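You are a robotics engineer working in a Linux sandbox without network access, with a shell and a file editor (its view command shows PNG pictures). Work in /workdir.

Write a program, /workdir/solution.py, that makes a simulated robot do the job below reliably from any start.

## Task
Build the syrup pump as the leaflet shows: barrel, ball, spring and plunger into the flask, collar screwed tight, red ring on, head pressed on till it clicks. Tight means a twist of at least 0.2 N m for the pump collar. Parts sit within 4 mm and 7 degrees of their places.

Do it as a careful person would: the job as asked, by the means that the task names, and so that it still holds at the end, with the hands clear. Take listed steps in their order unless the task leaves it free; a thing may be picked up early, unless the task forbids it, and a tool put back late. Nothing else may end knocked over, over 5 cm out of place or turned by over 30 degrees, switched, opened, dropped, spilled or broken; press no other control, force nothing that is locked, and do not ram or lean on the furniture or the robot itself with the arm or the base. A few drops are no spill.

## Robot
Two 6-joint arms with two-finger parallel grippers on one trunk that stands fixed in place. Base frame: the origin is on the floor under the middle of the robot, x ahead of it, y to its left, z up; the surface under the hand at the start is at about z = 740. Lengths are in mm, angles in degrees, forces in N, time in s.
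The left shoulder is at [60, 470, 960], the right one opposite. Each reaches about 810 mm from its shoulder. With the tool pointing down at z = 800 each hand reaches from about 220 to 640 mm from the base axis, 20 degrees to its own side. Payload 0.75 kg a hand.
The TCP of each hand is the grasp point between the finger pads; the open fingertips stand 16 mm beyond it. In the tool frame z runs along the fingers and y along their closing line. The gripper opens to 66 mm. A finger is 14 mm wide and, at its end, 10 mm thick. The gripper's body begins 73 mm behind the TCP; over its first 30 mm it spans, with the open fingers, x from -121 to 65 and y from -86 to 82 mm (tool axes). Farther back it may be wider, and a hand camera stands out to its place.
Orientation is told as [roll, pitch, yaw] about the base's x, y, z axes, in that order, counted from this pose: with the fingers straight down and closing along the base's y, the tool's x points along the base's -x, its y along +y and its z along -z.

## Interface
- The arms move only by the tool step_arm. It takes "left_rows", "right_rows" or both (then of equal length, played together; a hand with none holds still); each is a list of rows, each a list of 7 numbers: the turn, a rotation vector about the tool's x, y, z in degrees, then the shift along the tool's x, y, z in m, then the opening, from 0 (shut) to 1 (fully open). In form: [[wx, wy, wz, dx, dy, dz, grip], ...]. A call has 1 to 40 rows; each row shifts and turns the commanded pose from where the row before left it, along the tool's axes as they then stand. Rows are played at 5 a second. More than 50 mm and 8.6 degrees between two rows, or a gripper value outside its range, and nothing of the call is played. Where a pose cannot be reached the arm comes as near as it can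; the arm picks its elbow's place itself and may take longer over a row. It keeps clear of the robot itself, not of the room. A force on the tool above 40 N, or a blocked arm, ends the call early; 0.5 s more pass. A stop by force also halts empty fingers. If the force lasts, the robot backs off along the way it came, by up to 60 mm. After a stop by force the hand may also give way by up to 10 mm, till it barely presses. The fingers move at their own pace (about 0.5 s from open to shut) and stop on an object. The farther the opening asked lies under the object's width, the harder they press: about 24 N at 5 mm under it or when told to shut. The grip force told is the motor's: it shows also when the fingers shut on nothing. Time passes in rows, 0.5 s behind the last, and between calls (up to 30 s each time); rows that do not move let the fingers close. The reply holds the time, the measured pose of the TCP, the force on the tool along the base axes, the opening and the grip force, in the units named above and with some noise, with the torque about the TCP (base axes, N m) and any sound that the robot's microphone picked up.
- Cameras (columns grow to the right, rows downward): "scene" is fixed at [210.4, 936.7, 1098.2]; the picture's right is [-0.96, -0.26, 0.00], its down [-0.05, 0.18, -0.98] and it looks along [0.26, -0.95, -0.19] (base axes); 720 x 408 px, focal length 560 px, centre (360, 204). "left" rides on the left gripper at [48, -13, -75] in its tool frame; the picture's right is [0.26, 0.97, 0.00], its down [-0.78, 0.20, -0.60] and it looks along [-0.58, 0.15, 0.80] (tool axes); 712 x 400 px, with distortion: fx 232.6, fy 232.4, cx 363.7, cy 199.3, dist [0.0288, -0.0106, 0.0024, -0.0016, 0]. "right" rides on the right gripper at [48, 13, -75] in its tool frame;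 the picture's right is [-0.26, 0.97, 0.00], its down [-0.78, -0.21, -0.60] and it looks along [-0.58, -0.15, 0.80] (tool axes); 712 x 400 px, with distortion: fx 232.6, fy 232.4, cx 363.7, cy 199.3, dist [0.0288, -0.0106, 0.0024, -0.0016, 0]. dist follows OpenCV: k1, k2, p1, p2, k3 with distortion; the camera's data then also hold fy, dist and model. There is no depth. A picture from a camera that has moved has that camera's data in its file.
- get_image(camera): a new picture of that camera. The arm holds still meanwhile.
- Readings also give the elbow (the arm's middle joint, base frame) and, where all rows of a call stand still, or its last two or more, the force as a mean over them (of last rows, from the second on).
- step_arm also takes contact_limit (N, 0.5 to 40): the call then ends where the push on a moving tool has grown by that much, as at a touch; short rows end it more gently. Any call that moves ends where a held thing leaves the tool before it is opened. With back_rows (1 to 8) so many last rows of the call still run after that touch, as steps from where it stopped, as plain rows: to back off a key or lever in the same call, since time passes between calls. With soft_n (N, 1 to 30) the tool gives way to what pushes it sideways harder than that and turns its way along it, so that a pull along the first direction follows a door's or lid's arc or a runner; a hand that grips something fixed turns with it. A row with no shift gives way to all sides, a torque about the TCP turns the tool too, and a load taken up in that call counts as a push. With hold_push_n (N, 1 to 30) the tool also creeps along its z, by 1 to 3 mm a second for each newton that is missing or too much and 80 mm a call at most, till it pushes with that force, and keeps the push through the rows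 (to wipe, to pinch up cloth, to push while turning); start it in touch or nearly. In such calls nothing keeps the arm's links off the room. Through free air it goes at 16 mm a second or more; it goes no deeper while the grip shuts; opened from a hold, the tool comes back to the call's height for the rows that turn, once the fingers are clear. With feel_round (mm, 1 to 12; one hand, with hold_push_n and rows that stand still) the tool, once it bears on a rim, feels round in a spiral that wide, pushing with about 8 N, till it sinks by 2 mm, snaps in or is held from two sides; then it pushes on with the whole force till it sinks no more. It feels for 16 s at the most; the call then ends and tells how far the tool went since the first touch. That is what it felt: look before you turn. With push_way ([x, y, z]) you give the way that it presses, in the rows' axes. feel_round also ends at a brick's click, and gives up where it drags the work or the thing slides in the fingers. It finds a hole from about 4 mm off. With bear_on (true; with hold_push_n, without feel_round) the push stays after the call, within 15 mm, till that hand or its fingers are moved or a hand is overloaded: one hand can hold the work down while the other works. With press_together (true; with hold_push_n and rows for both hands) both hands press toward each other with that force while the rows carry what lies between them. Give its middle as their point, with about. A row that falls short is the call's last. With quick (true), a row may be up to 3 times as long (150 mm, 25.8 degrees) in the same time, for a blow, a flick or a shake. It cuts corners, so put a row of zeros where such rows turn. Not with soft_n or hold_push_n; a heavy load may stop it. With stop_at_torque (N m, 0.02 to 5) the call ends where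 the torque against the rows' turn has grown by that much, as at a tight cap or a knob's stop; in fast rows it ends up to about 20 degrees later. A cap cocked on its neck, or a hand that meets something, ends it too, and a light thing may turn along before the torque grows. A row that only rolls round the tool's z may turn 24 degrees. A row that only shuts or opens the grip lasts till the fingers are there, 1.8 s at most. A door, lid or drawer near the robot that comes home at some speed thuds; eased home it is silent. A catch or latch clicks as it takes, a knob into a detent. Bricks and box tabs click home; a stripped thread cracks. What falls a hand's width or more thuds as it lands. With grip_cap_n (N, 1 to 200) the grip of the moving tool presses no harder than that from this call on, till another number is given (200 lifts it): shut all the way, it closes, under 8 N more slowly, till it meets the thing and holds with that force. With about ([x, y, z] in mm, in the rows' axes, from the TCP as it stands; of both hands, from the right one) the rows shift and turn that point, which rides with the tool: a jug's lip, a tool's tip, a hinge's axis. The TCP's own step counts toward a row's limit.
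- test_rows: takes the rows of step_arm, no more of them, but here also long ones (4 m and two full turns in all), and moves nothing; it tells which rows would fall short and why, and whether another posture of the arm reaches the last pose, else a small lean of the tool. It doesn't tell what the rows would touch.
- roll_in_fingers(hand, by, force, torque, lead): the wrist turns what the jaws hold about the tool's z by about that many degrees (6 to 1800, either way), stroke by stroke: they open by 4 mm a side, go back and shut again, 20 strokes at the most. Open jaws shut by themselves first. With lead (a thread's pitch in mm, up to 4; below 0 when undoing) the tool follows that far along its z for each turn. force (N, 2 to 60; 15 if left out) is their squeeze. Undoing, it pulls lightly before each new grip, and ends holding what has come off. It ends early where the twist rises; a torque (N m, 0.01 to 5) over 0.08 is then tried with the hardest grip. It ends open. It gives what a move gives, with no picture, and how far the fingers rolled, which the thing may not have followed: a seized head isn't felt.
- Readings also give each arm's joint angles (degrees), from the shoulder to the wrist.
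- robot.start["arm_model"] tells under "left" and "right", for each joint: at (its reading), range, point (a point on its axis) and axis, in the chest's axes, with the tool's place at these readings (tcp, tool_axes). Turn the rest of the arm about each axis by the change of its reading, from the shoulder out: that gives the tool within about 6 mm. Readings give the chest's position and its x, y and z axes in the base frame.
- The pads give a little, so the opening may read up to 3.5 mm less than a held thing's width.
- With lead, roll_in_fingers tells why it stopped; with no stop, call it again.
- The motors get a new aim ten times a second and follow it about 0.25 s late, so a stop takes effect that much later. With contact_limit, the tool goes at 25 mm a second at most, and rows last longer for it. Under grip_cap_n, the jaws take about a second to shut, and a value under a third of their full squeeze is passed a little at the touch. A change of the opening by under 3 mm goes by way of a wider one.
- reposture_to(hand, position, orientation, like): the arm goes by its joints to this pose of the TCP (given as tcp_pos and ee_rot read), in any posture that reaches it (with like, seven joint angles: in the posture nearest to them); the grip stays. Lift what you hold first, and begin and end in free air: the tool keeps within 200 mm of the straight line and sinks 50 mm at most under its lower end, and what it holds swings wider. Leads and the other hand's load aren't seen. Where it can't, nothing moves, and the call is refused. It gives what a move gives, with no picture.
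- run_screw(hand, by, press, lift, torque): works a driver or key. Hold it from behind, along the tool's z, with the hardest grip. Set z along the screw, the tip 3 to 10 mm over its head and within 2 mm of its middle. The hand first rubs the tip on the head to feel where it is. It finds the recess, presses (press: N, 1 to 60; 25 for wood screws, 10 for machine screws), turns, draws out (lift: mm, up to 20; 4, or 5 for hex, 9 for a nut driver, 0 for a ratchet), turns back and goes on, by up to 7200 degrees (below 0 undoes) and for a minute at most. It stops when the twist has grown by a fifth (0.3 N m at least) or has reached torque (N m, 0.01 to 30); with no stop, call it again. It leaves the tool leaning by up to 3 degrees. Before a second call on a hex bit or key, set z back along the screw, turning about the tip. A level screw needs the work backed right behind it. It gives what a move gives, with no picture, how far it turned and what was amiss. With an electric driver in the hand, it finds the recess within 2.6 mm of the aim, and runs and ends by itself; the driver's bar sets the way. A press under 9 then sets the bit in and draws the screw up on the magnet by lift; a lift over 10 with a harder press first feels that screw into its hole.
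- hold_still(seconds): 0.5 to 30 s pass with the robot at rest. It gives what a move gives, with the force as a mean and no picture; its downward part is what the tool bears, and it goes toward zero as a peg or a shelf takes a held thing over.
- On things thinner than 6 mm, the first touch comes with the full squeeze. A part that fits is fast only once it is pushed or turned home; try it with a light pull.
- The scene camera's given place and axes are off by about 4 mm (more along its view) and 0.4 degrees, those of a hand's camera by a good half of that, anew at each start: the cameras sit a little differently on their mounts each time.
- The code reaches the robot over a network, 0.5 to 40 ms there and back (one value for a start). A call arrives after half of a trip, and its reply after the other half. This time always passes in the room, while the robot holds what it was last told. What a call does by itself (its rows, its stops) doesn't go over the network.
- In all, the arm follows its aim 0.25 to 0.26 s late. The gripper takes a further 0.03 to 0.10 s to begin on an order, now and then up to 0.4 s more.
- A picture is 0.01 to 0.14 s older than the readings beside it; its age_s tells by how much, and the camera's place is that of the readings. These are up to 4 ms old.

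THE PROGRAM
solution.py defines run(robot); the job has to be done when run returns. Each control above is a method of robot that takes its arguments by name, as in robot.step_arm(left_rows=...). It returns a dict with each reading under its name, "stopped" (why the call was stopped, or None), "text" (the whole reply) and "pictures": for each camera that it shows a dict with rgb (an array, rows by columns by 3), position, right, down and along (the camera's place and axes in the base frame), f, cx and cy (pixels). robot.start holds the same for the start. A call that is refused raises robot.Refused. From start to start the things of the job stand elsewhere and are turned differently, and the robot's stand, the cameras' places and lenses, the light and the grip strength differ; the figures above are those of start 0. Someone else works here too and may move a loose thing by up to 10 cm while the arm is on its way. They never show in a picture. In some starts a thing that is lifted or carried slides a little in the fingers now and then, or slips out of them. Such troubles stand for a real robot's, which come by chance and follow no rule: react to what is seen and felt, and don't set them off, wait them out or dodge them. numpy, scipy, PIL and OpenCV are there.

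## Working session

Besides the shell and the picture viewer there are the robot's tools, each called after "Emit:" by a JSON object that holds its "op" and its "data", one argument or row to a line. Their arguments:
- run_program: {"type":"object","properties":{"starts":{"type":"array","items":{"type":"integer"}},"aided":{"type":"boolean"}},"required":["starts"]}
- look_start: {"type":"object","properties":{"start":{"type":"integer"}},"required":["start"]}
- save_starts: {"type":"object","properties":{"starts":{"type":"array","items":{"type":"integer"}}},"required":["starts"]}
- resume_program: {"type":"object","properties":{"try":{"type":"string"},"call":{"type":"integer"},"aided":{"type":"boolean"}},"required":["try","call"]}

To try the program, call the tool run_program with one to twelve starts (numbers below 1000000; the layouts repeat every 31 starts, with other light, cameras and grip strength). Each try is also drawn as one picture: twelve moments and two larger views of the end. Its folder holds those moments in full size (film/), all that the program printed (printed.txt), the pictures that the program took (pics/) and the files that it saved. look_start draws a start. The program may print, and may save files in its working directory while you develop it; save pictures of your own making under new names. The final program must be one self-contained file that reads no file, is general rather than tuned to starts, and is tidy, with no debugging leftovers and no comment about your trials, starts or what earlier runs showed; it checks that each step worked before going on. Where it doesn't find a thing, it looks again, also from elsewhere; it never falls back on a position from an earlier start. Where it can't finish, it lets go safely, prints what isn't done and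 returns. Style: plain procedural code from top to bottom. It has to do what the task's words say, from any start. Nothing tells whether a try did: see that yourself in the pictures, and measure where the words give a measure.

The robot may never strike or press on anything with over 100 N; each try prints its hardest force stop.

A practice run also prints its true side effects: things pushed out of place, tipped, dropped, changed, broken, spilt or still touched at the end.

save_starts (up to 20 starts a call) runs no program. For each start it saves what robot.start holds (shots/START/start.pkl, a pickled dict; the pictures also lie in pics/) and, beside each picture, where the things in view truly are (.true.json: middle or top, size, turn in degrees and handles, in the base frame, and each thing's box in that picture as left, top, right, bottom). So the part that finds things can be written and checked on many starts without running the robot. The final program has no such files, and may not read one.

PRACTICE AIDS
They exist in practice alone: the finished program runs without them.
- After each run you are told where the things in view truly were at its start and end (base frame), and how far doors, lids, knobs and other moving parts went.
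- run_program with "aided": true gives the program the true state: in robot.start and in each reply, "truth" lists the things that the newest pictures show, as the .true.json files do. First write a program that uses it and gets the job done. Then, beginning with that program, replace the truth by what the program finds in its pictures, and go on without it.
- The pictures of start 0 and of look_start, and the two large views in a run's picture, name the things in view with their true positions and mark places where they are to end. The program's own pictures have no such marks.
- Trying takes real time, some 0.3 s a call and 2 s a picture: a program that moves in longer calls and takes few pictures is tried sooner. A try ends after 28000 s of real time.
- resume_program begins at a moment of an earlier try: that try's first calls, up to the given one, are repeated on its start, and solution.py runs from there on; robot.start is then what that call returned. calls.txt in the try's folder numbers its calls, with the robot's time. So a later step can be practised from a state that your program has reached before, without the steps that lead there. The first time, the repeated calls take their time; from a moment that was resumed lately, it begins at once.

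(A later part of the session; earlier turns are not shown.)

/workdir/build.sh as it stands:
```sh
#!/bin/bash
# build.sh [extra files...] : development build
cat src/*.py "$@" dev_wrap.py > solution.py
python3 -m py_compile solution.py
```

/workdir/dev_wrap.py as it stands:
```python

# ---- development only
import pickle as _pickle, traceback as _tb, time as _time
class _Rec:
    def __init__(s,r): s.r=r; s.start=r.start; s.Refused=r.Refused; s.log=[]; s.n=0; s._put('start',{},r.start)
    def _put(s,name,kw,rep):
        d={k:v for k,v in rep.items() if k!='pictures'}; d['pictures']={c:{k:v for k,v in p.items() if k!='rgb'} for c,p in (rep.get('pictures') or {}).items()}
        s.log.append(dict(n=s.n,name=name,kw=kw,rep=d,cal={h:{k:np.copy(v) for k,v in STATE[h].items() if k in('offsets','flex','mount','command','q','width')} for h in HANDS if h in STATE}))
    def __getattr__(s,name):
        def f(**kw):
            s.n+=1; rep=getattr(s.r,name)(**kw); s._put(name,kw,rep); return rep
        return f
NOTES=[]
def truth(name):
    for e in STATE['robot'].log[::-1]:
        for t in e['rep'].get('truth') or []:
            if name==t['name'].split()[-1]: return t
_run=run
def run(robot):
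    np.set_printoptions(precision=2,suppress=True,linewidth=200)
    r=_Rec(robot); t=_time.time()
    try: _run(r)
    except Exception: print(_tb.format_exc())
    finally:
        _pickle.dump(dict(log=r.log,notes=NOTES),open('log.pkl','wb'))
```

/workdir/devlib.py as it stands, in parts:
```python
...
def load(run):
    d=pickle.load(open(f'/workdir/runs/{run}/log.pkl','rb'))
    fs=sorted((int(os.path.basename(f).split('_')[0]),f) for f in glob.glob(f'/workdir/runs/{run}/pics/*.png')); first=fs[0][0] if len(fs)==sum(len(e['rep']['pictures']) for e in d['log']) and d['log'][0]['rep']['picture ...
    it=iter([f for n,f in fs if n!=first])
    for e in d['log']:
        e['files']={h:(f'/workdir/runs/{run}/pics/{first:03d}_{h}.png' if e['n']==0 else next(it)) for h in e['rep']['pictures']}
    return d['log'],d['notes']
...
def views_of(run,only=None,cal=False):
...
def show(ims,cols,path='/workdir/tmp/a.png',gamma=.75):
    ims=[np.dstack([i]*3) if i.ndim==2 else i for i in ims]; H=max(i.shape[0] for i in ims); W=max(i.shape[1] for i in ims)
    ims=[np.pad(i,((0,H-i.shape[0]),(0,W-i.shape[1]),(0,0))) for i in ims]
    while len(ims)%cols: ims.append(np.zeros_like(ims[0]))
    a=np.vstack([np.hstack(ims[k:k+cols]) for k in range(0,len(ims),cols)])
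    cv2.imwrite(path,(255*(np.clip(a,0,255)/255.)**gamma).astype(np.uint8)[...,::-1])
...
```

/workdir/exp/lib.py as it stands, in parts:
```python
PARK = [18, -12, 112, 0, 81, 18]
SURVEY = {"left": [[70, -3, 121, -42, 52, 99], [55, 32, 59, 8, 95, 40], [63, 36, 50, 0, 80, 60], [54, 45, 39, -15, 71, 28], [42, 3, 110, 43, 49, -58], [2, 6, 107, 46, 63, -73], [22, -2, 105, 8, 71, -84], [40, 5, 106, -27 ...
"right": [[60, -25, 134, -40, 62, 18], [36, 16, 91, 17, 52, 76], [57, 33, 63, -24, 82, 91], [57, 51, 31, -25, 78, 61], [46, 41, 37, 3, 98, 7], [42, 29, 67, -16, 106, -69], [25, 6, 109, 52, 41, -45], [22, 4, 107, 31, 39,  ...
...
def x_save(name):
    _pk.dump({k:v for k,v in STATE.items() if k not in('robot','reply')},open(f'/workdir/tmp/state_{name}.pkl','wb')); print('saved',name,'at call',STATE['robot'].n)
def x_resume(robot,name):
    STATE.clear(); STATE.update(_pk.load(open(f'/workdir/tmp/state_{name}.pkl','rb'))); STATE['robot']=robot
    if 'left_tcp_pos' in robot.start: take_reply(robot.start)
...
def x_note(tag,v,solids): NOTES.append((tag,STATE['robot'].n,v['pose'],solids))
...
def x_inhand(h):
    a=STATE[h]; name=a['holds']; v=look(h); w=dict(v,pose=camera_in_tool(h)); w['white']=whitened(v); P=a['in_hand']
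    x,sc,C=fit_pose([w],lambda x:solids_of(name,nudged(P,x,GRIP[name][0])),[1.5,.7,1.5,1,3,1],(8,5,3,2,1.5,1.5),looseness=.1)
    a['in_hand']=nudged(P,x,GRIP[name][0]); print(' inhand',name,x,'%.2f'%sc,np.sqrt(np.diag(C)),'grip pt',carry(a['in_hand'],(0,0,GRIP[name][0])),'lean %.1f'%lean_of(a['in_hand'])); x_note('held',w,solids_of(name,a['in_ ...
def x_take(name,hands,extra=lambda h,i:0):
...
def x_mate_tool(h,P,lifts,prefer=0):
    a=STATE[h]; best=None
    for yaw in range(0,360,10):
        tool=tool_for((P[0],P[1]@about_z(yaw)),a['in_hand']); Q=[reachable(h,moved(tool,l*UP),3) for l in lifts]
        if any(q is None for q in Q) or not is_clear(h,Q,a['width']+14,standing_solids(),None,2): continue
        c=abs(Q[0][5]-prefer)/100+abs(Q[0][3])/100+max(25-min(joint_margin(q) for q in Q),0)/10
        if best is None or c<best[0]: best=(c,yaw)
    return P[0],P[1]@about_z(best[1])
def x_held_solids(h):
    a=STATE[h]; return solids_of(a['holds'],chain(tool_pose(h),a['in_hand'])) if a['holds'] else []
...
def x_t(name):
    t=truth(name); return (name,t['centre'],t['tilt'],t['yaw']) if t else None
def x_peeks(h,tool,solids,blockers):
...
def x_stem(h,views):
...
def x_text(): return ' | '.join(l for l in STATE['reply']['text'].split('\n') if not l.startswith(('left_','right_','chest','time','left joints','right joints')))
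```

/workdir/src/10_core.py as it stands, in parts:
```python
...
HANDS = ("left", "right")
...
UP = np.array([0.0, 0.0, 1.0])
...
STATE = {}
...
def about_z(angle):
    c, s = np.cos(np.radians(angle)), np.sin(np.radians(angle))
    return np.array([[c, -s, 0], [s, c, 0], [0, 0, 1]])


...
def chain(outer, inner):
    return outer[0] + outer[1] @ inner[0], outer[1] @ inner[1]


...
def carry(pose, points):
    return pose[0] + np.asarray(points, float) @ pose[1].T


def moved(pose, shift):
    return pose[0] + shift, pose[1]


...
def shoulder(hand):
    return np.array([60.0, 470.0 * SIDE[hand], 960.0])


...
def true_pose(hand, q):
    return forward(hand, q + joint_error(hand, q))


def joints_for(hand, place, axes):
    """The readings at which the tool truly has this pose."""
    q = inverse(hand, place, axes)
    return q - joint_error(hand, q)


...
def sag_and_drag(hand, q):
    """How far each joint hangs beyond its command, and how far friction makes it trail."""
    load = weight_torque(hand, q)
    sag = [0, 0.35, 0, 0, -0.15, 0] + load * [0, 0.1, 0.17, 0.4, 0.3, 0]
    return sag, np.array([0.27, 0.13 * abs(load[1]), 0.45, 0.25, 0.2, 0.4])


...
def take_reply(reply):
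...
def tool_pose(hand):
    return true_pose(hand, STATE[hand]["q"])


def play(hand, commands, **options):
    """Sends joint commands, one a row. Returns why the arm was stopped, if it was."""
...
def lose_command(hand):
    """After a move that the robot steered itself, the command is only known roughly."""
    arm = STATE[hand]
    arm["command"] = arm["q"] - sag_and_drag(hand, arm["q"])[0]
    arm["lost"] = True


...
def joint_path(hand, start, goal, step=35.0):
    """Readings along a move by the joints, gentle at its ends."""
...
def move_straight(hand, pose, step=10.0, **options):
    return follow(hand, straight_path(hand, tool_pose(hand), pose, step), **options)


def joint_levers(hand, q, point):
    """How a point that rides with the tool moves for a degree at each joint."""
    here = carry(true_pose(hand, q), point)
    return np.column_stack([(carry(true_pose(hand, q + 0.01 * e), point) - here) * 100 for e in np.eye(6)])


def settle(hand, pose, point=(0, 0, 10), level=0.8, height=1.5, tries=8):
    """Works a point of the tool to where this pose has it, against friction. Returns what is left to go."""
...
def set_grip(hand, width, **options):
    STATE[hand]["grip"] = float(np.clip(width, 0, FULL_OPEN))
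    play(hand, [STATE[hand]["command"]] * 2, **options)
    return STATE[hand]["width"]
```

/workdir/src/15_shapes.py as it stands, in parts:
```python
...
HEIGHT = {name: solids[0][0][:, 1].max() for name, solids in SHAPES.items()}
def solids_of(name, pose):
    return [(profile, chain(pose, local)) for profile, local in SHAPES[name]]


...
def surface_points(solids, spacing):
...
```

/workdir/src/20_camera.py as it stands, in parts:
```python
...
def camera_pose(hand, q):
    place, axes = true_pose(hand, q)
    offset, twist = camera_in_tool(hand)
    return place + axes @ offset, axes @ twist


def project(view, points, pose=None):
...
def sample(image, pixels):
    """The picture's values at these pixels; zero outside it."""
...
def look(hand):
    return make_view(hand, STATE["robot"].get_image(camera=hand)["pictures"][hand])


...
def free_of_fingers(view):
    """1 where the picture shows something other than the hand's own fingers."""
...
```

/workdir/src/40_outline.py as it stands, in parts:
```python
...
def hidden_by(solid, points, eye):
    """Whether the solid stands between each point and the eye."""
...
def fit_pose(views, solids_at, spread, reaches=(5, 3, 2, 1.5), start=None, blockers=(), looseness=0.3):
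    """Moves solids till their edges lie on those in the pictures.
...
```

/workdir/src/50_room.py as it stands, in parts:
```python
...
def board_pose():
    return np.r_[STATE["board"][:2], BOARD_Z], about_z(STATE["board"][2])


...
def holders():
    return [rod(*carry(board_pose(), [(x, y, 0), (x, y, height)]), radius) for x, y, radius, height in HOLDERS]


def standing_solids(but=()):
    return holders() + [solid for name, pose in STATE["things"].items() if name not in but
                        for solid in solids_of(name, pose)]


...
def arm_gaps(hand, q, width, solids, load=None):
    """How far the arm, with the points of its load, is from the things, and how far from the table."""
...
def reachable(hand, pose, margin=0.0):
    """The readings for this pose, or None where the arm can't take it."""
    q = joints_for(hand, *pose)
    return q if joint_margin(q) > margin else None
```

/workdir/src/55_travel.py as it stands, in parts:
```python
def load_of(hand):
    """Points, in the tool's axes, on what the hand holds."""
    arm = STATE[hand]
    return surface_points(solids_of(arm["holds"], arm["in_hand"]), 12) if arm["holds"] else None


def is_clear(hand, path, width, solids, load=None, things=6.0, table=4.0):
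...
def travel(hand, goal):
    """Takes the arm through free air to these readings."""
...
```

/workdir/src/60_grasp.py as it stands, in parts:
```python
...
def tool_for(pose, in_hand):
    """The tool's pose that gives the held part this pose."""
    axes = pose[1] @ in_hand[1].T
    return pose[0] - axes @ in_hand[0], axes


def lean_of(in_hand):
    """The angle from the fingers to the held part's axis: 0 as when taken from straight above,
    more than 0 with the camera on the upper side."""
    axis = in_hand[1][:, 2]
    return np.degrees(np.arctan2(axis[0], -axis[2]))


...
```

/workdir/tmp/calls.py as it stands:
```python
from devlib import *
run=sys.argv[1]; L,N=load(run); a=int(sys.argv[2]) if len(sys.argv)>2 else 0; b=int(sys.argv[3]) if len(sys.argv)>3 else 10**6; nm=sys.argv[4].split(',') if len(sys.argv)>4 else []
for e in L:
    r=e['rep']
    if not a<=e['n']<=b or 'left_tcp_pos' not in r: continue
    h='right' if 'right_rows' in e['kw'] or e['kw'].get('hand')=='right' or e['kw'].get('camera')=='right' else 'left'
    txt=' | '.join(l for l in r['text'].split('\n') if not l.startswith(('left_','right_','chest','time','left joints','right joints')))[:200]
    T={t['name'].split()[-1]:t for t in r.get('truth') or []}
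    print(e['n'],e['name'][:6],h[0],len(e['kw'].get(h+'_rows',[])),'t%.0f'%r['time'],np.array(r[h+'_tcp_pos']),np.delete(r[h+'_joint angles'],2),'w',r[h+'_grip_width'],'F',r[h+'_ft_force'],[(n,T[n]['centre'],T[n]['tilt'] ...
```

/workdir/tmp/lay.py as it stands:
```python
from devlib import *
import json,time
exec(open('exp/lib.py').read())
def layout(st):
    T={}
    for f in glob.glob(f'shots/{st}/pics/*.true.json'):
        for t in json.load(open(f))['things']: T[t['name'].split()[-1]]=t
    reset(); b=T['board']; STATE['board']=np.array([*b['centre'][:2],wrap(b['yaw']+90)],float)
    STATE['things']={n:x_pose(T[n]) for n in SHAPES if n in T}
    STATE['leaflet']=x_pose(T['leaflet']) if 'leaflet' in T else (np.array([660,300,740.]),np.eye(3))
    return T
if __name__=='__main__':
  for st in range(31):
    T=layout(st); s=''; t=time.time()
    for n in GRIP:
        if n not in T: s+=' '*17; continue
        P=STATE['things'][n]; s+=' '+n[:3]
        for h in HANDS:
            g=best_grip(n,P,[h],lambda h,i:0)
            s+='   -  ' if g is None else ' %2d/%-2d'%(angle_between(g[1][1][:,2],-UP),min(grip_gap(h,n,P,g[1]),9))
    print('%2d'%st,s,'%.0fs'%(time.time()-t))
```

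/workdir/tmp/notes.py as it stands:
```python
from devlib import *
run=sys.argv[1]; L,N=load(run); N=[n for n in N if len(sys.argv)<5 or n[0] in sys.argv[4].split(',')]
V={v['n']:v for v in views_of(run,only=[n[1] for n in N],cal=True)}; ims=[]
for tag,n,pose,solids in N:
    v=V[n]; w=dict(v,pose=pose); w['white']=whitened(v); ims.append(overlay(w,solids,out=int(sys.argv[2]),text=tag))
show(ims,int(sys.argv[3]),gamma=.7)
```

```bash
cd /workdir && cat >> exp/lib.py <<'E'
SOFT=np.array([.6,.25,.25,1,1,2])
def x_bear(h,q,F):
    sag,drag=sag_and_drag(h,q); tau=-F*joint_levers(h,q,(0,0,10))[2]*.0573
    return q-sag+SOFT*tau+drag*np.sign(tau)*[0,1,1,0,0,0]*min(F/4,1)
def x_collar(h,views):
    C=STATE['things']['collar']; a=STATE[h]
    held=[s for v in views for s in (solids_of(a['holds'],chain(true_pose(h,v['q']),a['in_hand'])) if a['holds'] else [])]
    x,sc,Cv=fit_pose(views,lambda x:solids_of('collar',moved(C,x)),[5,5,2],(12,8,5,3,2,1.5,1.5),blockers=held+[s for n in STATE['stack'] if n!='collar' for s in solids_of(n,STATE['things'][n])],looseness=.1)
    print(' collar',x,'%.2f'%sc,np.sqrt(np.diag(Cv)))
    for n in STATE['stack']: STATE['things'][n]=moved(STATE['things'][n],x)
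    for v in views: x_note('collar',v,solids_of('collar',STATE['things']['collar']))
    return carry(STATE['things']['barrel'],(0,0,138))
def x_onto_stem(name,hole,R=None):
    h='left'; a=STATE[h]; top=carry(STATE['things']['barrel'],(0,0,138))
    if R is None: R=x_mate_tool(h,(top+[0,0,10],np.eye(3)),(20,40,60))[1]
    def tool(p): return tool_for((p,R),a['in_hand'])
    travel(h,joints_for(h,*tool(top+[0,0,68]))); print(' q',a['q']); x_inhand(h)
    V=x_peeks(h,tool(top+[0,0,68]),solids_of('plunger',STATE['things']['plunger']),[s for n in STATE['stack'] if n!='plunger' for s in solids_of(n,STATE['things'][n])])
    top=x_collar(h,V); tip=x_stem(h,V); pt=a['in_hand'][0]
    move_straight(h,tool(tip+[0,0,14]),6); move_straight(h,tool(tip+[0,0,4]),3); print(' settle',settle(h,tool(tip+[0,0,4]),pt,level=.7))
    x_note('over',look(h),x_held_solids(h)); move_straight(h,tool(tip-[0,0,hole]),1.5); print(' on',tip-[0,0,hole]-carry(tool_pose(h),pt),STATE['reply']['left_ft_force'],x_t('plunger'),x_t(name))
    x_note('on',look(h),x_held_solids(h)); return tool,top,tip
E
cat > exp/e12.py <<'E'
def run(robot):
    x_resume(robot,'s13f'); h='left'; a=STATE[h]; lose_command(h); set_grip(h,66)
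    top=carry(STATE['things']['barrel'],(0,0,138)); STATE['things']['collar']=(top-[0,0,17],np.eye(3))
    T=tool_pose(h); move_straight(h,moved(T,75*UP),5); x_collar(h,[look(h)])
    x_take('ring',[h]); tool,top,tip=x_onto_stem('ring',8)
    move_straight(h,tool(top+[0,0,7]),3); print(' down',top+[0,0,7]-carry(tool_pose(h),a['in_hand'][0]),STATE['reply']['left_ft_force'],x_t('ring'))
    set_grip(h,40); a['holds']=None; STATE['things']['ring']=(top+[0,0,3],np.eye(3)); STATE['stack'].append('ring'); print(x_text())
    move_straight(h,moved(tool_pose(h),65*UP),6); x_note('after',look(h),solids_of('ring',STATE['things']['ring'])); print(x_t('ring'))
    travel(h,np.array(PARK,float))
    g='right'; x_take('head',[g],lambda h,i:abs(lean_of(i))/10); b=STATE[g]
    spot=np.array([330,20,748.]); best=None
    for yaw in range(0,360,15):
        P=(spot,about_z(yaw)); tool=tool_for(P,b['in_hand']); Q=[reachable(g,moved(tool,l*UP),3) for l in(0,35)]
        if any(q is None for q in Q) or not is_clear(g,Q,48,standing_solids(),load_of(g),5,-5): continue
        c=abs(Q[0][5])/100+abs(Q[0][3])/100
        if best is None or c<best[0]: best=(c,P,tool)
    _,P,tool=best; travel(g,joints_for(g,*moved(tool,35*UP))); x_inhand(g); tool=tool_for(P,b['in_hand'])
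    move_straight(g,moved(tool,8*UP),5); move_straight(g,moved(tool,-2*UP),1.5); print(' put',tool_pose(g)[0]-tool[0],STATE['reply']['right_ft_force'],x_t('head'))
    set_grip(g,48); b['holds']=None; STATE['things']['head']=P; move_straight(g,moved(tool,35*UP),4); print(x_t('head')); travel(g,np.array(PARK,float)); x_save('s13g')
    x_take('head',[h],lambda h,i:abs(lean_of(i))/10); tool,top,tip=x_onto_stem('head',6); x_save('s13h')
    q=a['q'].copy()
    for F in(3,6,9,12,15,18,21,24,28):
        play(h,[x_bear(h,a['q'],F)]*2); print(F,carry(tool_pose(h),a['in_hand'][0])-tip,STATE['reply']['left_ft_force'],x_t('head')[1:],x_t('plunger'),x_text())
        if 'click' in x_text(): break
    look(h); play(h,[x_bear(h,a['q'],0)]*2); set_grip(h,60); move_straight(h,moved(tool_pose(h),45*UP),6); look(h); print(x_t('head'),x_t('plunger'),x_t('ring'))
E
./build.sh exp/lib.py exp/e12.py; tail -1 runs/020_start13/calls.txt
```

```text
269 380.6 s step_arm
```

Emit:
{"op": "resume_program", "data": {
  "try": "020_start13",
  "call": 269,
  "aided": true
}}

```text
start 13: the program ran to its end; ended at 507 s after 93 calls; force stops 0; side effects: none; picture: runs/022_start13/film.png
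truly, at the start (base frame, mm): syrup flask middle [351.0, 191.0, 815.0], turned 98.0 degrees; pump barrel middle [508.0, 83.0, 752.0], turned -135.0 degrees; valve ball middle [381.0, -123.0, 754.0], turned -63.0 degrees; pump spring middle [459.0, -25.0, 763.0], turned -12.0 degrees; pump plunger middle [480.0, -80.0, 785.0], turned -90.0 degrees; portion ring middle [436.0, 138.0, 746.0], turned -73.0 degrees; pump collar middle [325.0, -171.0, 758.0], turned 26.0 degrees; pump head middle [551.0, -228.0, 754.0], turned 113.0 degrees; pump parts board middle [375.0, -85.0, 766.0], turned -90.0 degrees; pump leaflet middle [660.0, 180.0, 873.0], turned -90.0 degrees
truly, at the end (base frame, mm): syrup flask middle [346.0, 193.0, 815.0], turned 88.0 degrees; pump plunger middle [346.0, 194.0, 906.0], turned -132.0 degrees; portion ring middle [345.0, 194.0, 903.0], turned -125.0 degrees; pump collar middle [346.0, 193.0, 886.0], turned -41.0 degrees; pump head middle [345.0, 215.0, 944.0], turned -178.0 degrees; pump leaflet middle [660.0, 180.0, 873.0], turned -90.0 degrees; pump parts board middle [374.0, -84.0, 766.0], turned -90.0 degrees
805.0]} 30.3
 inhand head [-0.01  0.01  0.06 -0.06 -0.02  0.03] 0.73 [0.16 0.13 0.28 0.53 0.26 0.16] grip pt [ 3.   -0.08  9.91] lean -0.1
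 put [-0.3  -2.44 -0.77] [-5.1, -9.3, 9.1] ('head', [336.0, 27.0, 762.0], 0, 149.0)
('head', [336.0, 27.0, 762.0], 0, 149.0)
saved s13g at call 54
 fit head [ 0.06 -1.73 -0.33 -0.2  -0.07  0.18] 0.60 [0.25 0.22 0.38]
 settle [ 0.48 -0.21  0.61]
 width 30.5 32.7 [-0.41  0.4   1.2 ]
 inhand head [-0.04  0.08 -0.62 -0.35  0.35 -0.04] 0.56 [0.17 0.14 0.26 0.45 0.36 0.24] grip pt [2.66 0.08 7.78] lean -0.2
 truth {'name': 'pump head', 'centre': [339.0, 24.0, 802.0], 'size': [32.0, 71.0, 29.0], 'yaw': 149.0, 'tilt': 1, 'foot_top_z': [787.0, 816.0]} 30.5
 q [44.54  8.78 92.55  0.45 78.1  -4.05]
 inhand head [-0.    0.02 -0.07 -0.01  0.   -0.1 ] 0.54 [0.15 0.15 0.27 0.46 0.3  0.22] grip pt [2.66 0.09 7.71] lean -0.2
 peeks 0.48 0.46 20 [  0. -38.   0.] [19.   32.91 20.  ]
 collar [-0.15 -0.03  0.09] 0.70 [0.13 0.12 0.5 ]
 stem [ 0.11 -0.28 -0.51  0.44 -0.  ] 0.48 [0.39 0.36 0.77 0.34 0.43] top-mouth [-0.21  0.37 50.27]
 settle [ 0.03 -0.1   1.04]
 on [-0.32  0.42 -0.88] [-0.3, 0.2, 3.5] ('plunger', [346.0, 193.0, 906.0], 1, -133.0) ('head', [346.0, 213.0, 954.0], 0, 179.0)
saved s13h at call 79
3 [ 0.06 -0.35 -5.59] [-0.5, 0.4, 4.6] ([346.0, 213.0, 953.0], 1, 179.0) ('plunger', [346.0, 193.0, 906.0], 1, -133.0) 
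6 [-0.81  1.09 -9.39] [-0.5, 1.8, 6.9] ([345.0, 214.0, 950.0], 1, 179.0) ('plunger', [345.0, 194.0, 906.0], 2, -133.0) 
9 [ -0.95   1.65 -13.28] [1.4, -0.7, 8.7] ([345.0, 215.0, 946.0], 1, 179.0) ('plunger', [345.0, 194.0, 906.0], 2, -133.0) heard: snap
12 [ -0.91   1.72 -14.64] [-0.2, 1.2, 16.1] ([345.0, 215.0, 945.0], 2, 179.0) ('plunger', [345.0, 194.0, 906.0], 2, -133.0) 
15 [ -0.91   1.72 -14.84] [-2.8, 2.2, 19.4] ([345.0, 215.0, 945.0], 2, 179.0) ('plunger', [345.0, 194.0, 906.0], 2, -133.0) 
18 [ -0.95   1.86 -14.92] [-0.4, 0.5, 21.8] ([345.0, 215.0, 945.0], 2, 179.0) ('plunger', [345.0, 194.0, 906.0], 3, -133.0) 
21 [ -0.85   2.23 -15.11] [-2.0, 2.2, 24.0] ([345.0, 215.0, 944.0], 1, 179.0) ('plunger', [345.0, 194.0, 906.0], 3, -133.0) 
24 [ -1.68   2.87 -16.14] [-1.8, 1.4, 26.6] ([344.0, 215.0, 944.0], 1, 179.0) ('plunger', [345.0, 194.0, 906.0], 3, -133.0) 
28 [ -2.18   3.67 -19.53] [1.0, -0.6, 28.4] ([343.0, 216.0, 943.0], 2, -179.0) ('plunger', [345.0, 194.0, 906.0], 3, -132.0) 
('head', [345.0, 215.0, 944.0], 2, -178.0) ('plunger', [346.0, 194.0, 906.0], 2, -132.0) ('ring', [345.0, 194.0, 903.0], 0, -125.0)
```

```bash
cd /workdir && head -22 runs/022_start13/printed.txt; ./py tmp/notes.py 022_start13 260 7;  ./py tmp/calls.py 022_start13 80 93 | cut -c1-170
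```

```text
 collar [-5.86  2.19 -0.27] 0.61 [0.19 0.17 0.6 ]
 fit ring [-0.72 -0.96 -0.01 -0.01 -0.18  0.  ] 0.63 [0.26 0.23 0.58]
 settle [0.43 0.71 1.27]
 width 20.3 32.9 [ 1.32 -1.16  0.06]
 inhand ring [ 0.31  0.09 -0.4  -0.13 -0.88 -0.  ] 0.51 [0.25 0.16 0.46 0.79 0.69 1.  ] grip pt [ 2.88  0.09 11.34] lean 1.1
 truth {'name': 'portion ring', 'centre': [437.0, 138.0, 784.0], 'size': [22.0, 22.0, 13.0], 'yaw': -74.0, 'tilt': 1, 'foot_top_z': [777.0, 791.0]} 20.3
 q [44.87 10.06 93.32 -0.03 77.02 -3.92]
 inhand ring [ 2.1  -0.54  0.01 -0.15 -0.07 -0.  ] 0.46 [0.35 0.19 0.75 0.68 0.64 1.  ] grip pt [ 4.98 -0.45 11.35] lean 1.2
 peeks 0.55 0.55 22 [32.91 19.    0.  ] [-19.   -32.91   0.  ]
 collar [-0.3   0.07  0.76] 0.57 [0.11 0.11 0.36]
 stem [-0.13 -0.08  0.42 -0.07  0.13] 0.52 [0.25 0.31 0.45 0.29 0.23] top-mouth [-0.31  1.21 50.78]
 settle [-0.28 -0.28  1.  ]
 on [-0.59  0.29  1.2 ] [0.6, 0.2, 1.8] ('plunger', [347.0, 193.0, 906.0], 1, -133.0) ('ring', [347.0, 194.0, 937.0], 1, -125.0)
 down [-0.57 -0.68 -0.89] [0.5, -0.1, 9.1] ('ring', [347.0, 193.0, 903.0], 1, -124.0)

('ring', [347.0, 193.0, 903.0], 0, -124.0)
 fit head [-0.04 -1.08  0.83 -0.04  0.08 -0.21] 0.64 [0.24 0.24 0.39]
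 settle [-0.1  -0.23 -0.34]
 width 30.3 33.2 [ 0.19 -0.19  0.49]
 inhand head [-0.19 -0.09  0.51  0.18  0.03  0.34] 0.71 [0.16 0.13 0.28 0.53 0.27 0.16] grip pt [ 3.   -0.09  9.85] lean -0.1
 truth {'name': 'pump head', 'centre': [551.0, -228.0, 790.0], 'size': [32.0, 71.0, 29.0], 'yaw': 112.0, 'tilt': 0, 'foot_top_z': [775.0, 805.0]} 30.3
 inhand head [-0.01  0.01  0.06 -0.06 -0.02  0.03] 0.73 [0.16 0.13 0.28 0.53 0.26 0.16] grip pt [ 3.   -0.08  9.91] lean -0.1
80 step_a l 2 t495 [346.1 187.6 966.9] [44.4  9.6 95.7  0.4 73.6 -4.7] w 30.5 F [-0.5, 0.4, 4.6]  
81 step_a l 2 t496 [345.4 188.8 963. ] [44.4 10.  96.   0.2 73.6 -4.6] w 30.5 F [-0.5, 1.8, 6.9]  
82 step_a l 2 t496 [345.5 189.2 959. ] [44.4 10.5 96.   0.3 73.6 -4.6] w 30.5 F [1.4, -0.7, 8.7]  heard: snap
83 step_a l 2 t497 [345.6 189.2 957.6] [44.4 10.7 96.   0.2 73.6 -4.6] w 30.5 F [-0.2, 1.2, 16.1]  
84 step_a l 2 t498 [345.6 189.2 957.4] [44.4 10.8 96.   0.2 73.7 -4.7] w 30.5 F [-2.8, 2.2, 19.4]  
85 step_a l 2 t499 [345.6 189.3 957.3] [44.4 10.8 95.9  0.2 73.7 -4.7] w 30.5 F [-0.4, 0.5, 21.8]  
86 step_a l 2 t500 [345.7 189.6 957.1] [44.4 10.8 95.9  0.2 73.8 -4.7] w 30.5 F [-2.0, 2.2, 24.0]  
87 step_a l 2 t501 [345.  190.1 956. ] [44.4 11.  95.9  0.2 74.  -4.7] w 30.5 F [-1.8, 1.4, 26.6]  
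88 step_a l 2 t502 [344.7 190.7 952.5] [44.4 11.5 95.9  0.1 74.2 -4.7] w 30.5 F [1.0, -0.6, 28.4]  
90 step_a l 2 t503 [344.7 190.8 953. ] [44.4 11.5 95.8  0.  74.3 -4.6] w 30.4 F [-0.4, 0.5, 1.3]  
91 step_a l 2 t504 [345.  190.4 953. ] [44.4 11.5 95.8  0.  74.2 -4.6] w 60.3 F [0.8, -1.6, -0.3]  
92 step_a l 8 t506 [ 345.5  190.  1000.8] [44.5  9.6 89.1 -0.1 82.8 -4.6] w 60.3 F [0.4, -0.3, -2.1]  
```

View /workdir/tmp/a.png

```text
The path /workdir/tmp/a.png does not exist. Please provide a valid path.
```

View /workdir/runs/022_start13/film.png

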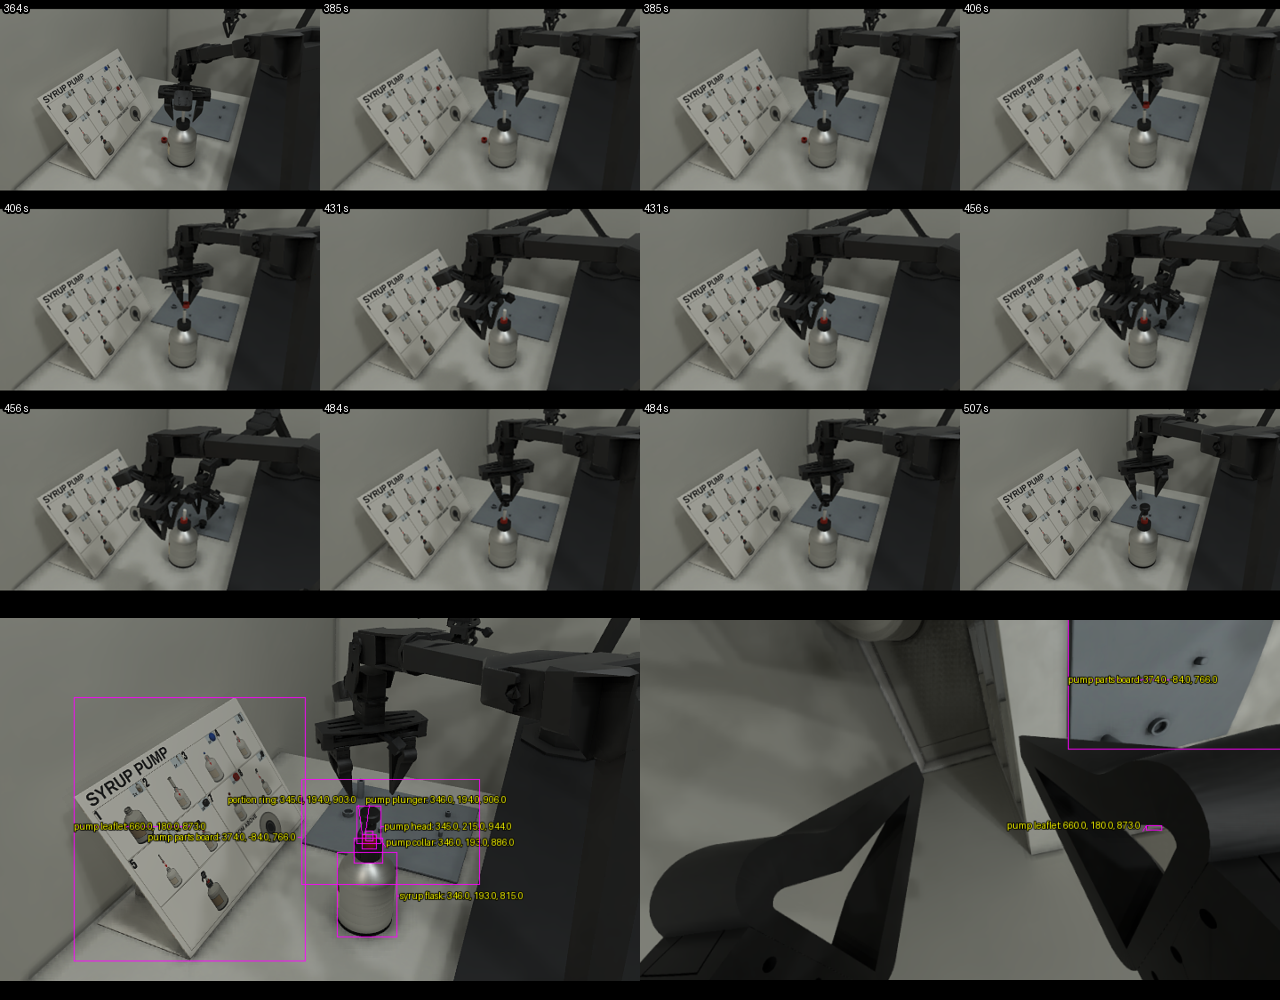

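```bash
cd /workdir && python3 -c "
import pickle
L=pickle.load(open('runs/022_start13/log.pkl','rb'))['log']
print({k:v for k,v in L[82]['rep'].items() if k not in('truth','text') and not k.startswith('right')})
"; ./py tmp/notes.py 022_start13 230 8
```

```text
{'stopped': None, 'time': 496.5, 'left_tcp_pos': [345.5, 189.2, 959.0], 'left_ee_rot': [-0.3, 0.1, -49.0], 'left_ft_force': [1.4, -0.7, 8.7], 'left_torque': [0.02, 0.0, 0.01], 'left_grip_width': 30.5, 'left_gripper_force': 33.1, 'left_joint angles': [44.4, 10.5, 0.0, 96.0, 0.3, 73.6, -4.6], 'left_elbow': [141.1, 389.4, 1245.7], "left joints allow a turn about the tool's z of": [170.0, -180.0], 'chest position': [-0.2, -0.2, 960.0], 'chest axes': [[1.0, 0.0, 0.0001], [0.0, 1.0, 0.0001], [-0.0001, -0.0001, 1.0]], 'heard': 'snap', 'pictures': {}}
```

View /workdir/tmp/a.png

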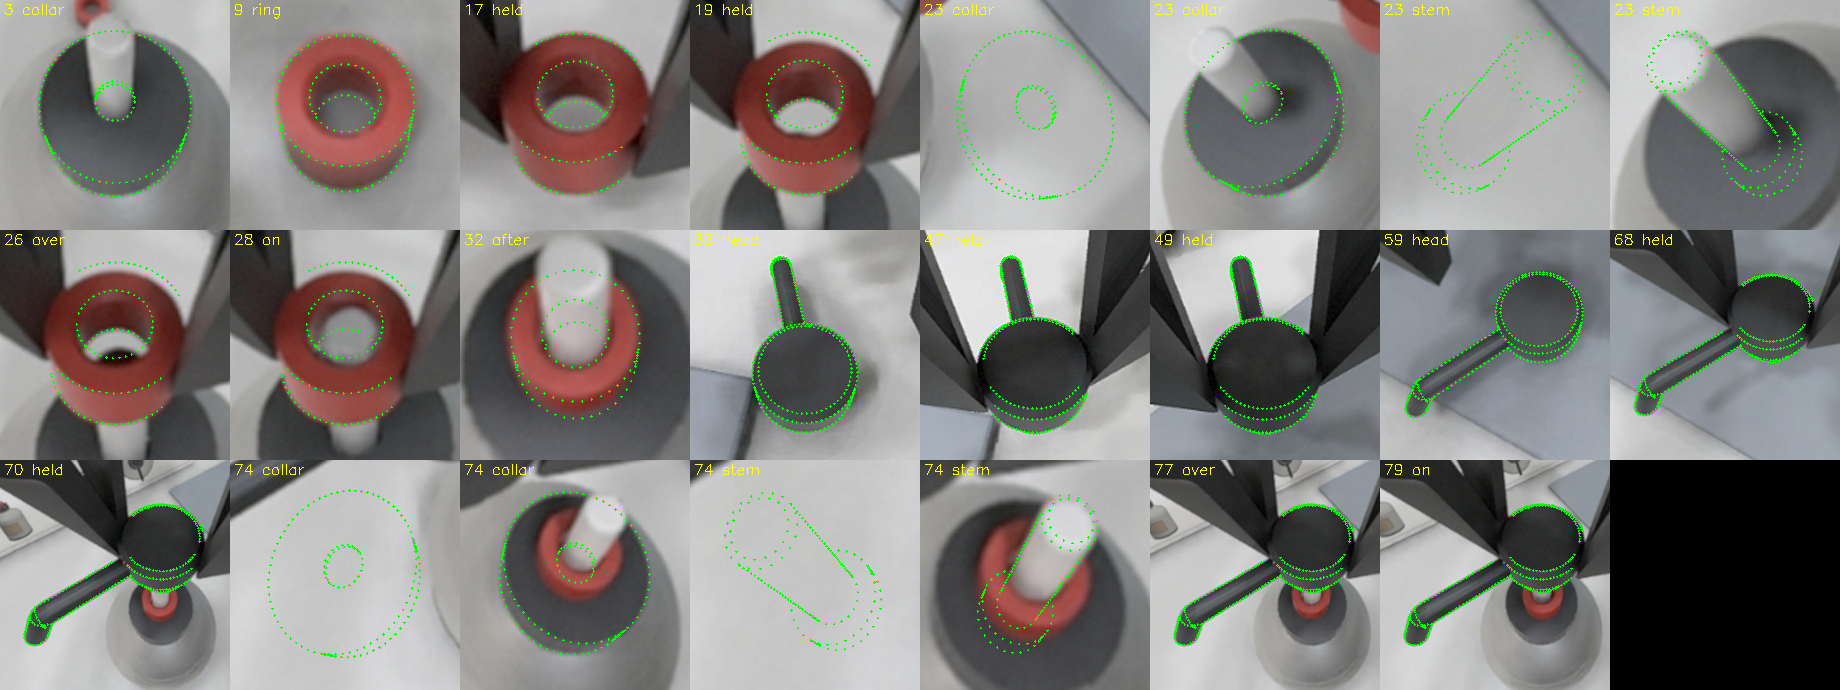

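```bash
cd /workdir && cat > tmp/cover.py <<'E'
from devlib import *
exec(open('tmp/lay.py').read().split("if __name__")[0])
lens=views_of('011_start13',only=[3])[0]['lens']
P={}
for st in range(31):
    T=layout(st); s=''
    S=pickle.load(open(f'shots/{st}/start.pkl','rb')); take_reply(S); gap=99
    V=[]
    for h in HANDS:
        qs=[STATE[h]['q'],PARK,*SURVEY[h],PARK]
        for a,b in zip(qs,qs[1:]):
            for q in joint_path(h,np.array(a,float),np.array(b,float),25): gap=min(gap,arm_gaps(h,q,30,standing_solids())[0])
        V+=[{'hand':h,'rgb':np.zeros((400,712,3)),'width':0,'lens':lens,'pose':camera_pose(h,np.array(q,float))} for q in SURVEY[h]]
    for n,p in STATE['things'].items():
        c=carry(p,(0,0,HEIGHT[n]/2 if n!='flask' else 150)); d=[]; P.setdefault(n,[]).append(c)
        for v in V:
            if sample(free_of_fingers(v),project(v,c[None]))[0]>.99 and not any(hidden_by(so,c[None],v['pose'][0])[0] for so in standing_solids(but=(n,))): d.append(np.linalg.norm(c-v['pose'][0]))
        d=sorted(d); s+=' %s %d/%s'%(n[:3],sum(x<450 for x in d),'%3d'%d[1] if len(d)>1 else ' --')
    print('%2d'%st,'gap %2d'%gap,s,STATE['board'][:2],STATE['leaflet'][0][:2])
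for n in P: print(n,np.min(P[n],0),np.max(P[n],0))
for h in HANDS: print([np.round(camera_pose(h,np.array(q,float))[0]).tolist() for q in SURVEY[h]])
E
./py tmp/cover.py
```

```text
 0 gap 30  fla 3/288 bar 5/355 bal 5/316 spr 5/305 plu 7/298 col 6/291 rin 5/328 hea 4/356 [466. -19.] [660. 300.]
 1 gap 30  fla 4/255 bar 4/323 bal 6/305 spr 4/357 plu 7/302 col 4/382 rin 2/324 hea 9/300 [ 375. -185.] [560.56 122.63]
 2 gap 30  fla 3/205 bar 4/324 bal 3/335 spr 6/339 plu 7/265 col 6/321 rin 3/380 hea 5/331 [378. -58.] [489.03 373.09]
 3 gap 30  fla 5/198 bar 5/360 bal 7/328 spr 5/329 plu 7/317 col 4/347 rin 7/308 hea 7/330 [478. -82.] [660. 300.]
 4 gap 30  fla 5/227 bar 5/311 spr 3/362 plu 6/280 col 4/350 rin 5/323 hea 5/329 [ 375. -135.] [550.5 115. ]
 5 gap 30  fla 8/187 bar 5/346 bal 5/325 spr 6/320 plu 8/290 col 5/332 rin 3/345 hea 6/332 [425. -85.] [660. 300.]
 6 gap 30  fla 3/232 bar 4/325 bal 7/325 spr 6/313 plu 8/291 col 5/338 rin 4/335 hea 6/320 [431. -78.] [660. 300.]
 7 gap 30  fla 5/209 bar 8/302 bal 5/315 spr 4/351 plu 8/278 col 6/323 rin 6/300 hea 5/332 [423. -32.] [660. 300.]
 8 gap 30  fla 6/188 bar 5/305 bal 6/332 spr 6/318 plu 8/279 col 5/319 rin 6/329 hea 6/371 [425. -35.] [660. 300.]
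 9 gap 30  fla 5/242 bar 6/313 bal 3/371 spr 5/331 plu 6/318 col 7/316 rin 4/347 hea 3/407 [ 475. -185.] [660. 300.]
10 gap 30  fla 4/234 bar 5/335 bal 7/327 spr 4/350 plu 8/281 col 5/302 rin 1/498 hea 6/358 [429. -40.] [613.5 230. ]
11 gap 30  fla 3/292 bar 5/359 spr 6/312 plu 6/306 col 4/335 rin 4/321 hea 6/363 [ 425. -135.] [609.51 172.32]
12 gap 30  fla 4/222 bar 6/316 bal 5/302 spr 5/322 plu 9/272 col 6/316 rin 3/329 hea 6/310 [408. -36.] [660. 300.]
13 gap 30  fla 6/187 bar 6/359 bal 4/343 spr 5/335 plu 7/267 col 5/341 rin 5/342 hea 8/308 [375. -85.] [563.5 180. ]
14 gap 30  fla 5/201 bar 7/384 bal 5/327 spr 4/346 plu 8/279 col 4/364 rin 6/315 hea 9/310 [425. -35.] [606.51 246.68]
15 gap 30  fla 5/211 bar 7/303 bal 6/325 spr 5/328 plu 8/279 col 5/306 rin 6/358 hea 6/370 [425. -35.] [660. 300.]
16 gap 30  fla 6/191 bar 6/324 bal 5/332 spr 4/297 plu 7/302 col 4/337 rin 6/314 [ 375. -185.] [571.5  75. ]
17 gap 30  fla 5/199 bar 6/356 bal 5/321 spr 5/315 plu 8/279 col 4/334 rin 6/300 hea 5/341 [425. -35.] [622.5 221. ]
18 gap 30  fla 5/187 bar 5/356 bal 9/312 spr 6/284 plu 8/290 col 6/297 rin 5/355 hea 6/383 [425. -85.] [601.5 167. ]
19 gap 30  fla 5/234 bar 6/304 bal 5/307 spr 3/380 plu 7/302 col 5/319 rin 4/344 hea 6/319 [ 375. -185.] [564.51  55.68]
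20 gap 30  fla 7/188 bar 5/341 bal 3/386 spr 5/329 plu 6/306 col 6/380 rin 6/342 hea 8/306 [ 425. -135.] [602.5 135. ]
21 gap 30  fla 7/205 bar 2/420 bal 5/314 spr 4/326 plu 9/272 col 3/400 rin 6/336 hea 5/353 [ 411. -245.] [593.51 142.68]
22 gap 30  fla 5/228 bar 7/319 bal 7/372 spr 6/321 plu 6/298 col 3/384 rin 5/326 hea 7/415 [ 411. -126.] [606.63 145.05]
23 gap 30  fla 7/197 bar 6/364 bal 5/318 spr 8/296 plu 8/290 col 7/306 rin 4/380 hea 7/319 [ 416. -105.] [613.5 180. ]
24 gap 30  fla 4/233 bar 8/324 bal 5/331 spr 5/375 plu 6/289 col 6/319 rin 6/337 hea 7/320 [375. -35.] [507.5 326. ]
25 gap 30  fla 3/221 bar 6/348 bal 4/334 spr 4/325 plu 7/305 col 6/313 rin 7/337 hea 6/336 [473. -38.] [666.51 199.32]
26 gap 30  fla 5/181 bar 5/293 bal 4/338 spr 5/337 plu 6/280 col 4/342 rin 5/320 hea 5/326 [ 375. -135.] [557.56 200.37]
27 gap 30  fla 3/268 bar 5/372 bal 4/350 spr 3/366 plu 6/307 col 7/357 rin 6/342 hea 5/319 [ 434. -158.] [623.5 123. ]
28 gap 30  fla 7/190 bar 5/309 bal 5/326 spr 6/333 plu 6/280 col 5/339 rin 4/327 hea 5/328 [ 375. -135.] [566.56 200.37]
29 gap 30  fla 4/307 bar 7/319 bal 6/384 spr 5/332 plu 7/322 col 6/329 rin 5/355 hea 6/322 [482. -93.] [660. 300.]
30 gap 30  fla 3/246 bar 6/337 bal 7/301 spr 5/337 plu 6/347 col 8/303 rin 3/405 hea 7/370 [525. -85.] [660. 300.]
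flask [313.  99. 890.] [575. 299. 890.]
barrel [ 319. -365.  752.] [644. 215. 760.]
ball [ 258. -323.  746.] [622.  53. 754.]
spring [ 247. -353.  747.] [552.  40. 763.]
plunger [ 480. -243.  785.] [630. -10. 785.]
collar [ 307. -314.  750.] [667. 252. 758.]
ring [261. -68. 746.] [592. 285. 754.]
head [ 337.9 -275.3  754. ] [689.56 160.17 769.74]
[[201.0, 153.0, 995.0], [282.0, 54.0, 1063.0], [263.0, -34.0, 1064.0], [398.0, 7.0, 1029.0], [289.0, 188.0, 1017.0], [410.0, 398.0, 1015.0], [382.0, 371.0, 1063.0], [390.0, 275.0, 1028.0]]
[[211.0, -334.0, 1042.0], [402.0, -128.0, 1046.0], [353.0, -30.0, 1015.0], [395.0, 28.0, 1014.0], [388.0, -95.0, 1083.0], [421.0, -238.0, 1072.0], [377.0, -240.0, 1016.0], [396.0, -273.0, 1028.0]]
```

```bash
cd /workdir && cat > tmp/t3.py <<'E'
from devlib import *
exec(open('tmp/lay.py').read().split("if __name__")[0])
ims=[]
for st in range(31):
    T=layout(st); f=T['flask']; print(st,f['centre'][:2],f['yaw'],'leaf',T.get('leaflet',{}).get('yaw'),'board',T['board']['yaw'],[(n,T[n]['tilt']) for n in T if T[n]['tilt'] not in(0,86) and n!='ball'])
def draw(st,name,size=150,z=1.6):
    T=layout(st); c=carry(STATE['things'][name],(0,0,HEIGHT[name]/2)); im=np.full((int(2*size*z),)*2+(3,),230,np.uint8)
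    def px(p): return np.round(np.c_[size-(p[:,1]-c[1]),size-(p[:,0]-c[0])]*z).astype(np.int32)
    cv2.fillConvexPoly(im,px(carry(board_pose(),[(160,135,0),(160,-135,0),(-160,-135,0),(-160,135,0)])),(170,190,220))
    cv2.fillConvexPoly(im,px(carry(STATE['leaflet'],[(0,210,0),(193,210,0),(193,-210,0),(0,-210,0)])),(250,250,150))
    for n,S in [('h',holders())]+[(n,solids_of(n,p)) for n,p in STATE['things'].items()]:
        for u in px(surface_points(S,2)): cv2.circle(im,tuple(u.tolist()),1,(255,0,0) if n==name else (90,90,200) if n=='h' else (0,0,0),-1)
    cv2.putText(im,'%d %s %s L%d R%d'%(st,name,np.round(c),*[np.linalg.norm((c-shoulder(h))[:2]) for h in HANDS]),(3,14),0,.45,(0,90,0),1); return im
show([draw(*a) for a in[(0,'head'),(4,'spring'),(6,'barrel'),(9,'barrel'),(22,'barrel'),(23,'barrel'),(24,'barrel'),(30,'ring'),(30,'barrel'),(29,'ball'),(20,'barrel'),(25,'head')]],4,gamma=1)
E
./py tmp/t3.py
```

```text
0 [575.0, 216.0] -19.0 leaf None board -88.0 []
1 [428.0, 176.0] -158.0 leaf -88.0 board -90.0 []
2 [313.0, 289.0] 31.0 leaf -96.0 board -95.0 []
3 [416.0, 280.0] -86.0 leaf None board -91.0 [('barrel', 81)]
4 [401.0, 123.0] -89.0 leaf -90.0 board -90.0 [('spring', 90), ('collar', 13)]
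5 [381.0, 149.0] -102.0 leaf None board -90.0 []
6 [528.0, 140.0] -31.0 leaf None board -91.0 [('ring', 38)]
7 [466.0, 240.0] 113.0 leaf None board -90.0 [('spring', 90)]
8 [431.0, 259.0] -9.0 leaf None board -90.0 []
9 [417.0, 118.0] 75.0 leaf None board -90.0 []
10 [373.0, 272.0] -18.0 leaf -90.0 board -87.0 [('spring', 90), ('collar', 18)]
11 [506.0, 152.0] -11.0 leaf -89.0 board -90.0 [('barrel', 88)]
12 [495.0, 290.0] -40.0 leaf None board -90.0 [('collar', 15)]
13 [351.0, 191.0] 98.0 leaf -90.0 board -90.0 []
14 [421.0, 276.0] -176.0 leaf -91.0 board -90.0 [('spring', 90)]
15 [382.0, 230.0] 87.0 leaf None board -90.0 []
16 [403.0, 143.0] -151.0 leaf -90.0 board -90.0 []
17 [434.0, 287.0] -47.0 leaf -90.0 board -90.0 [('spring', 90)]
18 [466.0, 270.0] 148.0 leaf -90.0 board -90.0 [('head', 180)]
19 [404.0, 99.0] 3.0 leaf -91.0 board -90.0 [('barrel', 90)]
20 [357.0, 158.0] -34.0 leaf -90.0 board -90.0 []
21 [375.0, 120.0] 96.0 leaf -91.0 board -91.0 [('barrel', 91)]
22 [393.0, 208.0] 156.0 leaf -93.0 board -93.0 []
23 [381.0, 134.0] 107.0 leaf -90.0 board -88.0 []
24 [350.0, 299.0] 158.0 leaf -90.0 board -90.0 [('barrel', 88)]
25 [555.0, 287.0] -52.0 leaf -89.0 board -87.0 [('barrel', 90), ('head', 74)]
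26 [407.0, 158.0] -160.0 leaf -92.0 board -90.0 []
27 [367.0, 241.0] 119.0 leaf -90.0 board -89.0 [('spring', 90)]
28 [347.0, 151.0] -157.0 leaf -92.0 board -90.0 []
29 [407.0, 275.0] -26.0 leaf None board -89.0 []
30 [513.0, 213.0] 180.0 leaf None board -90.0 []
```

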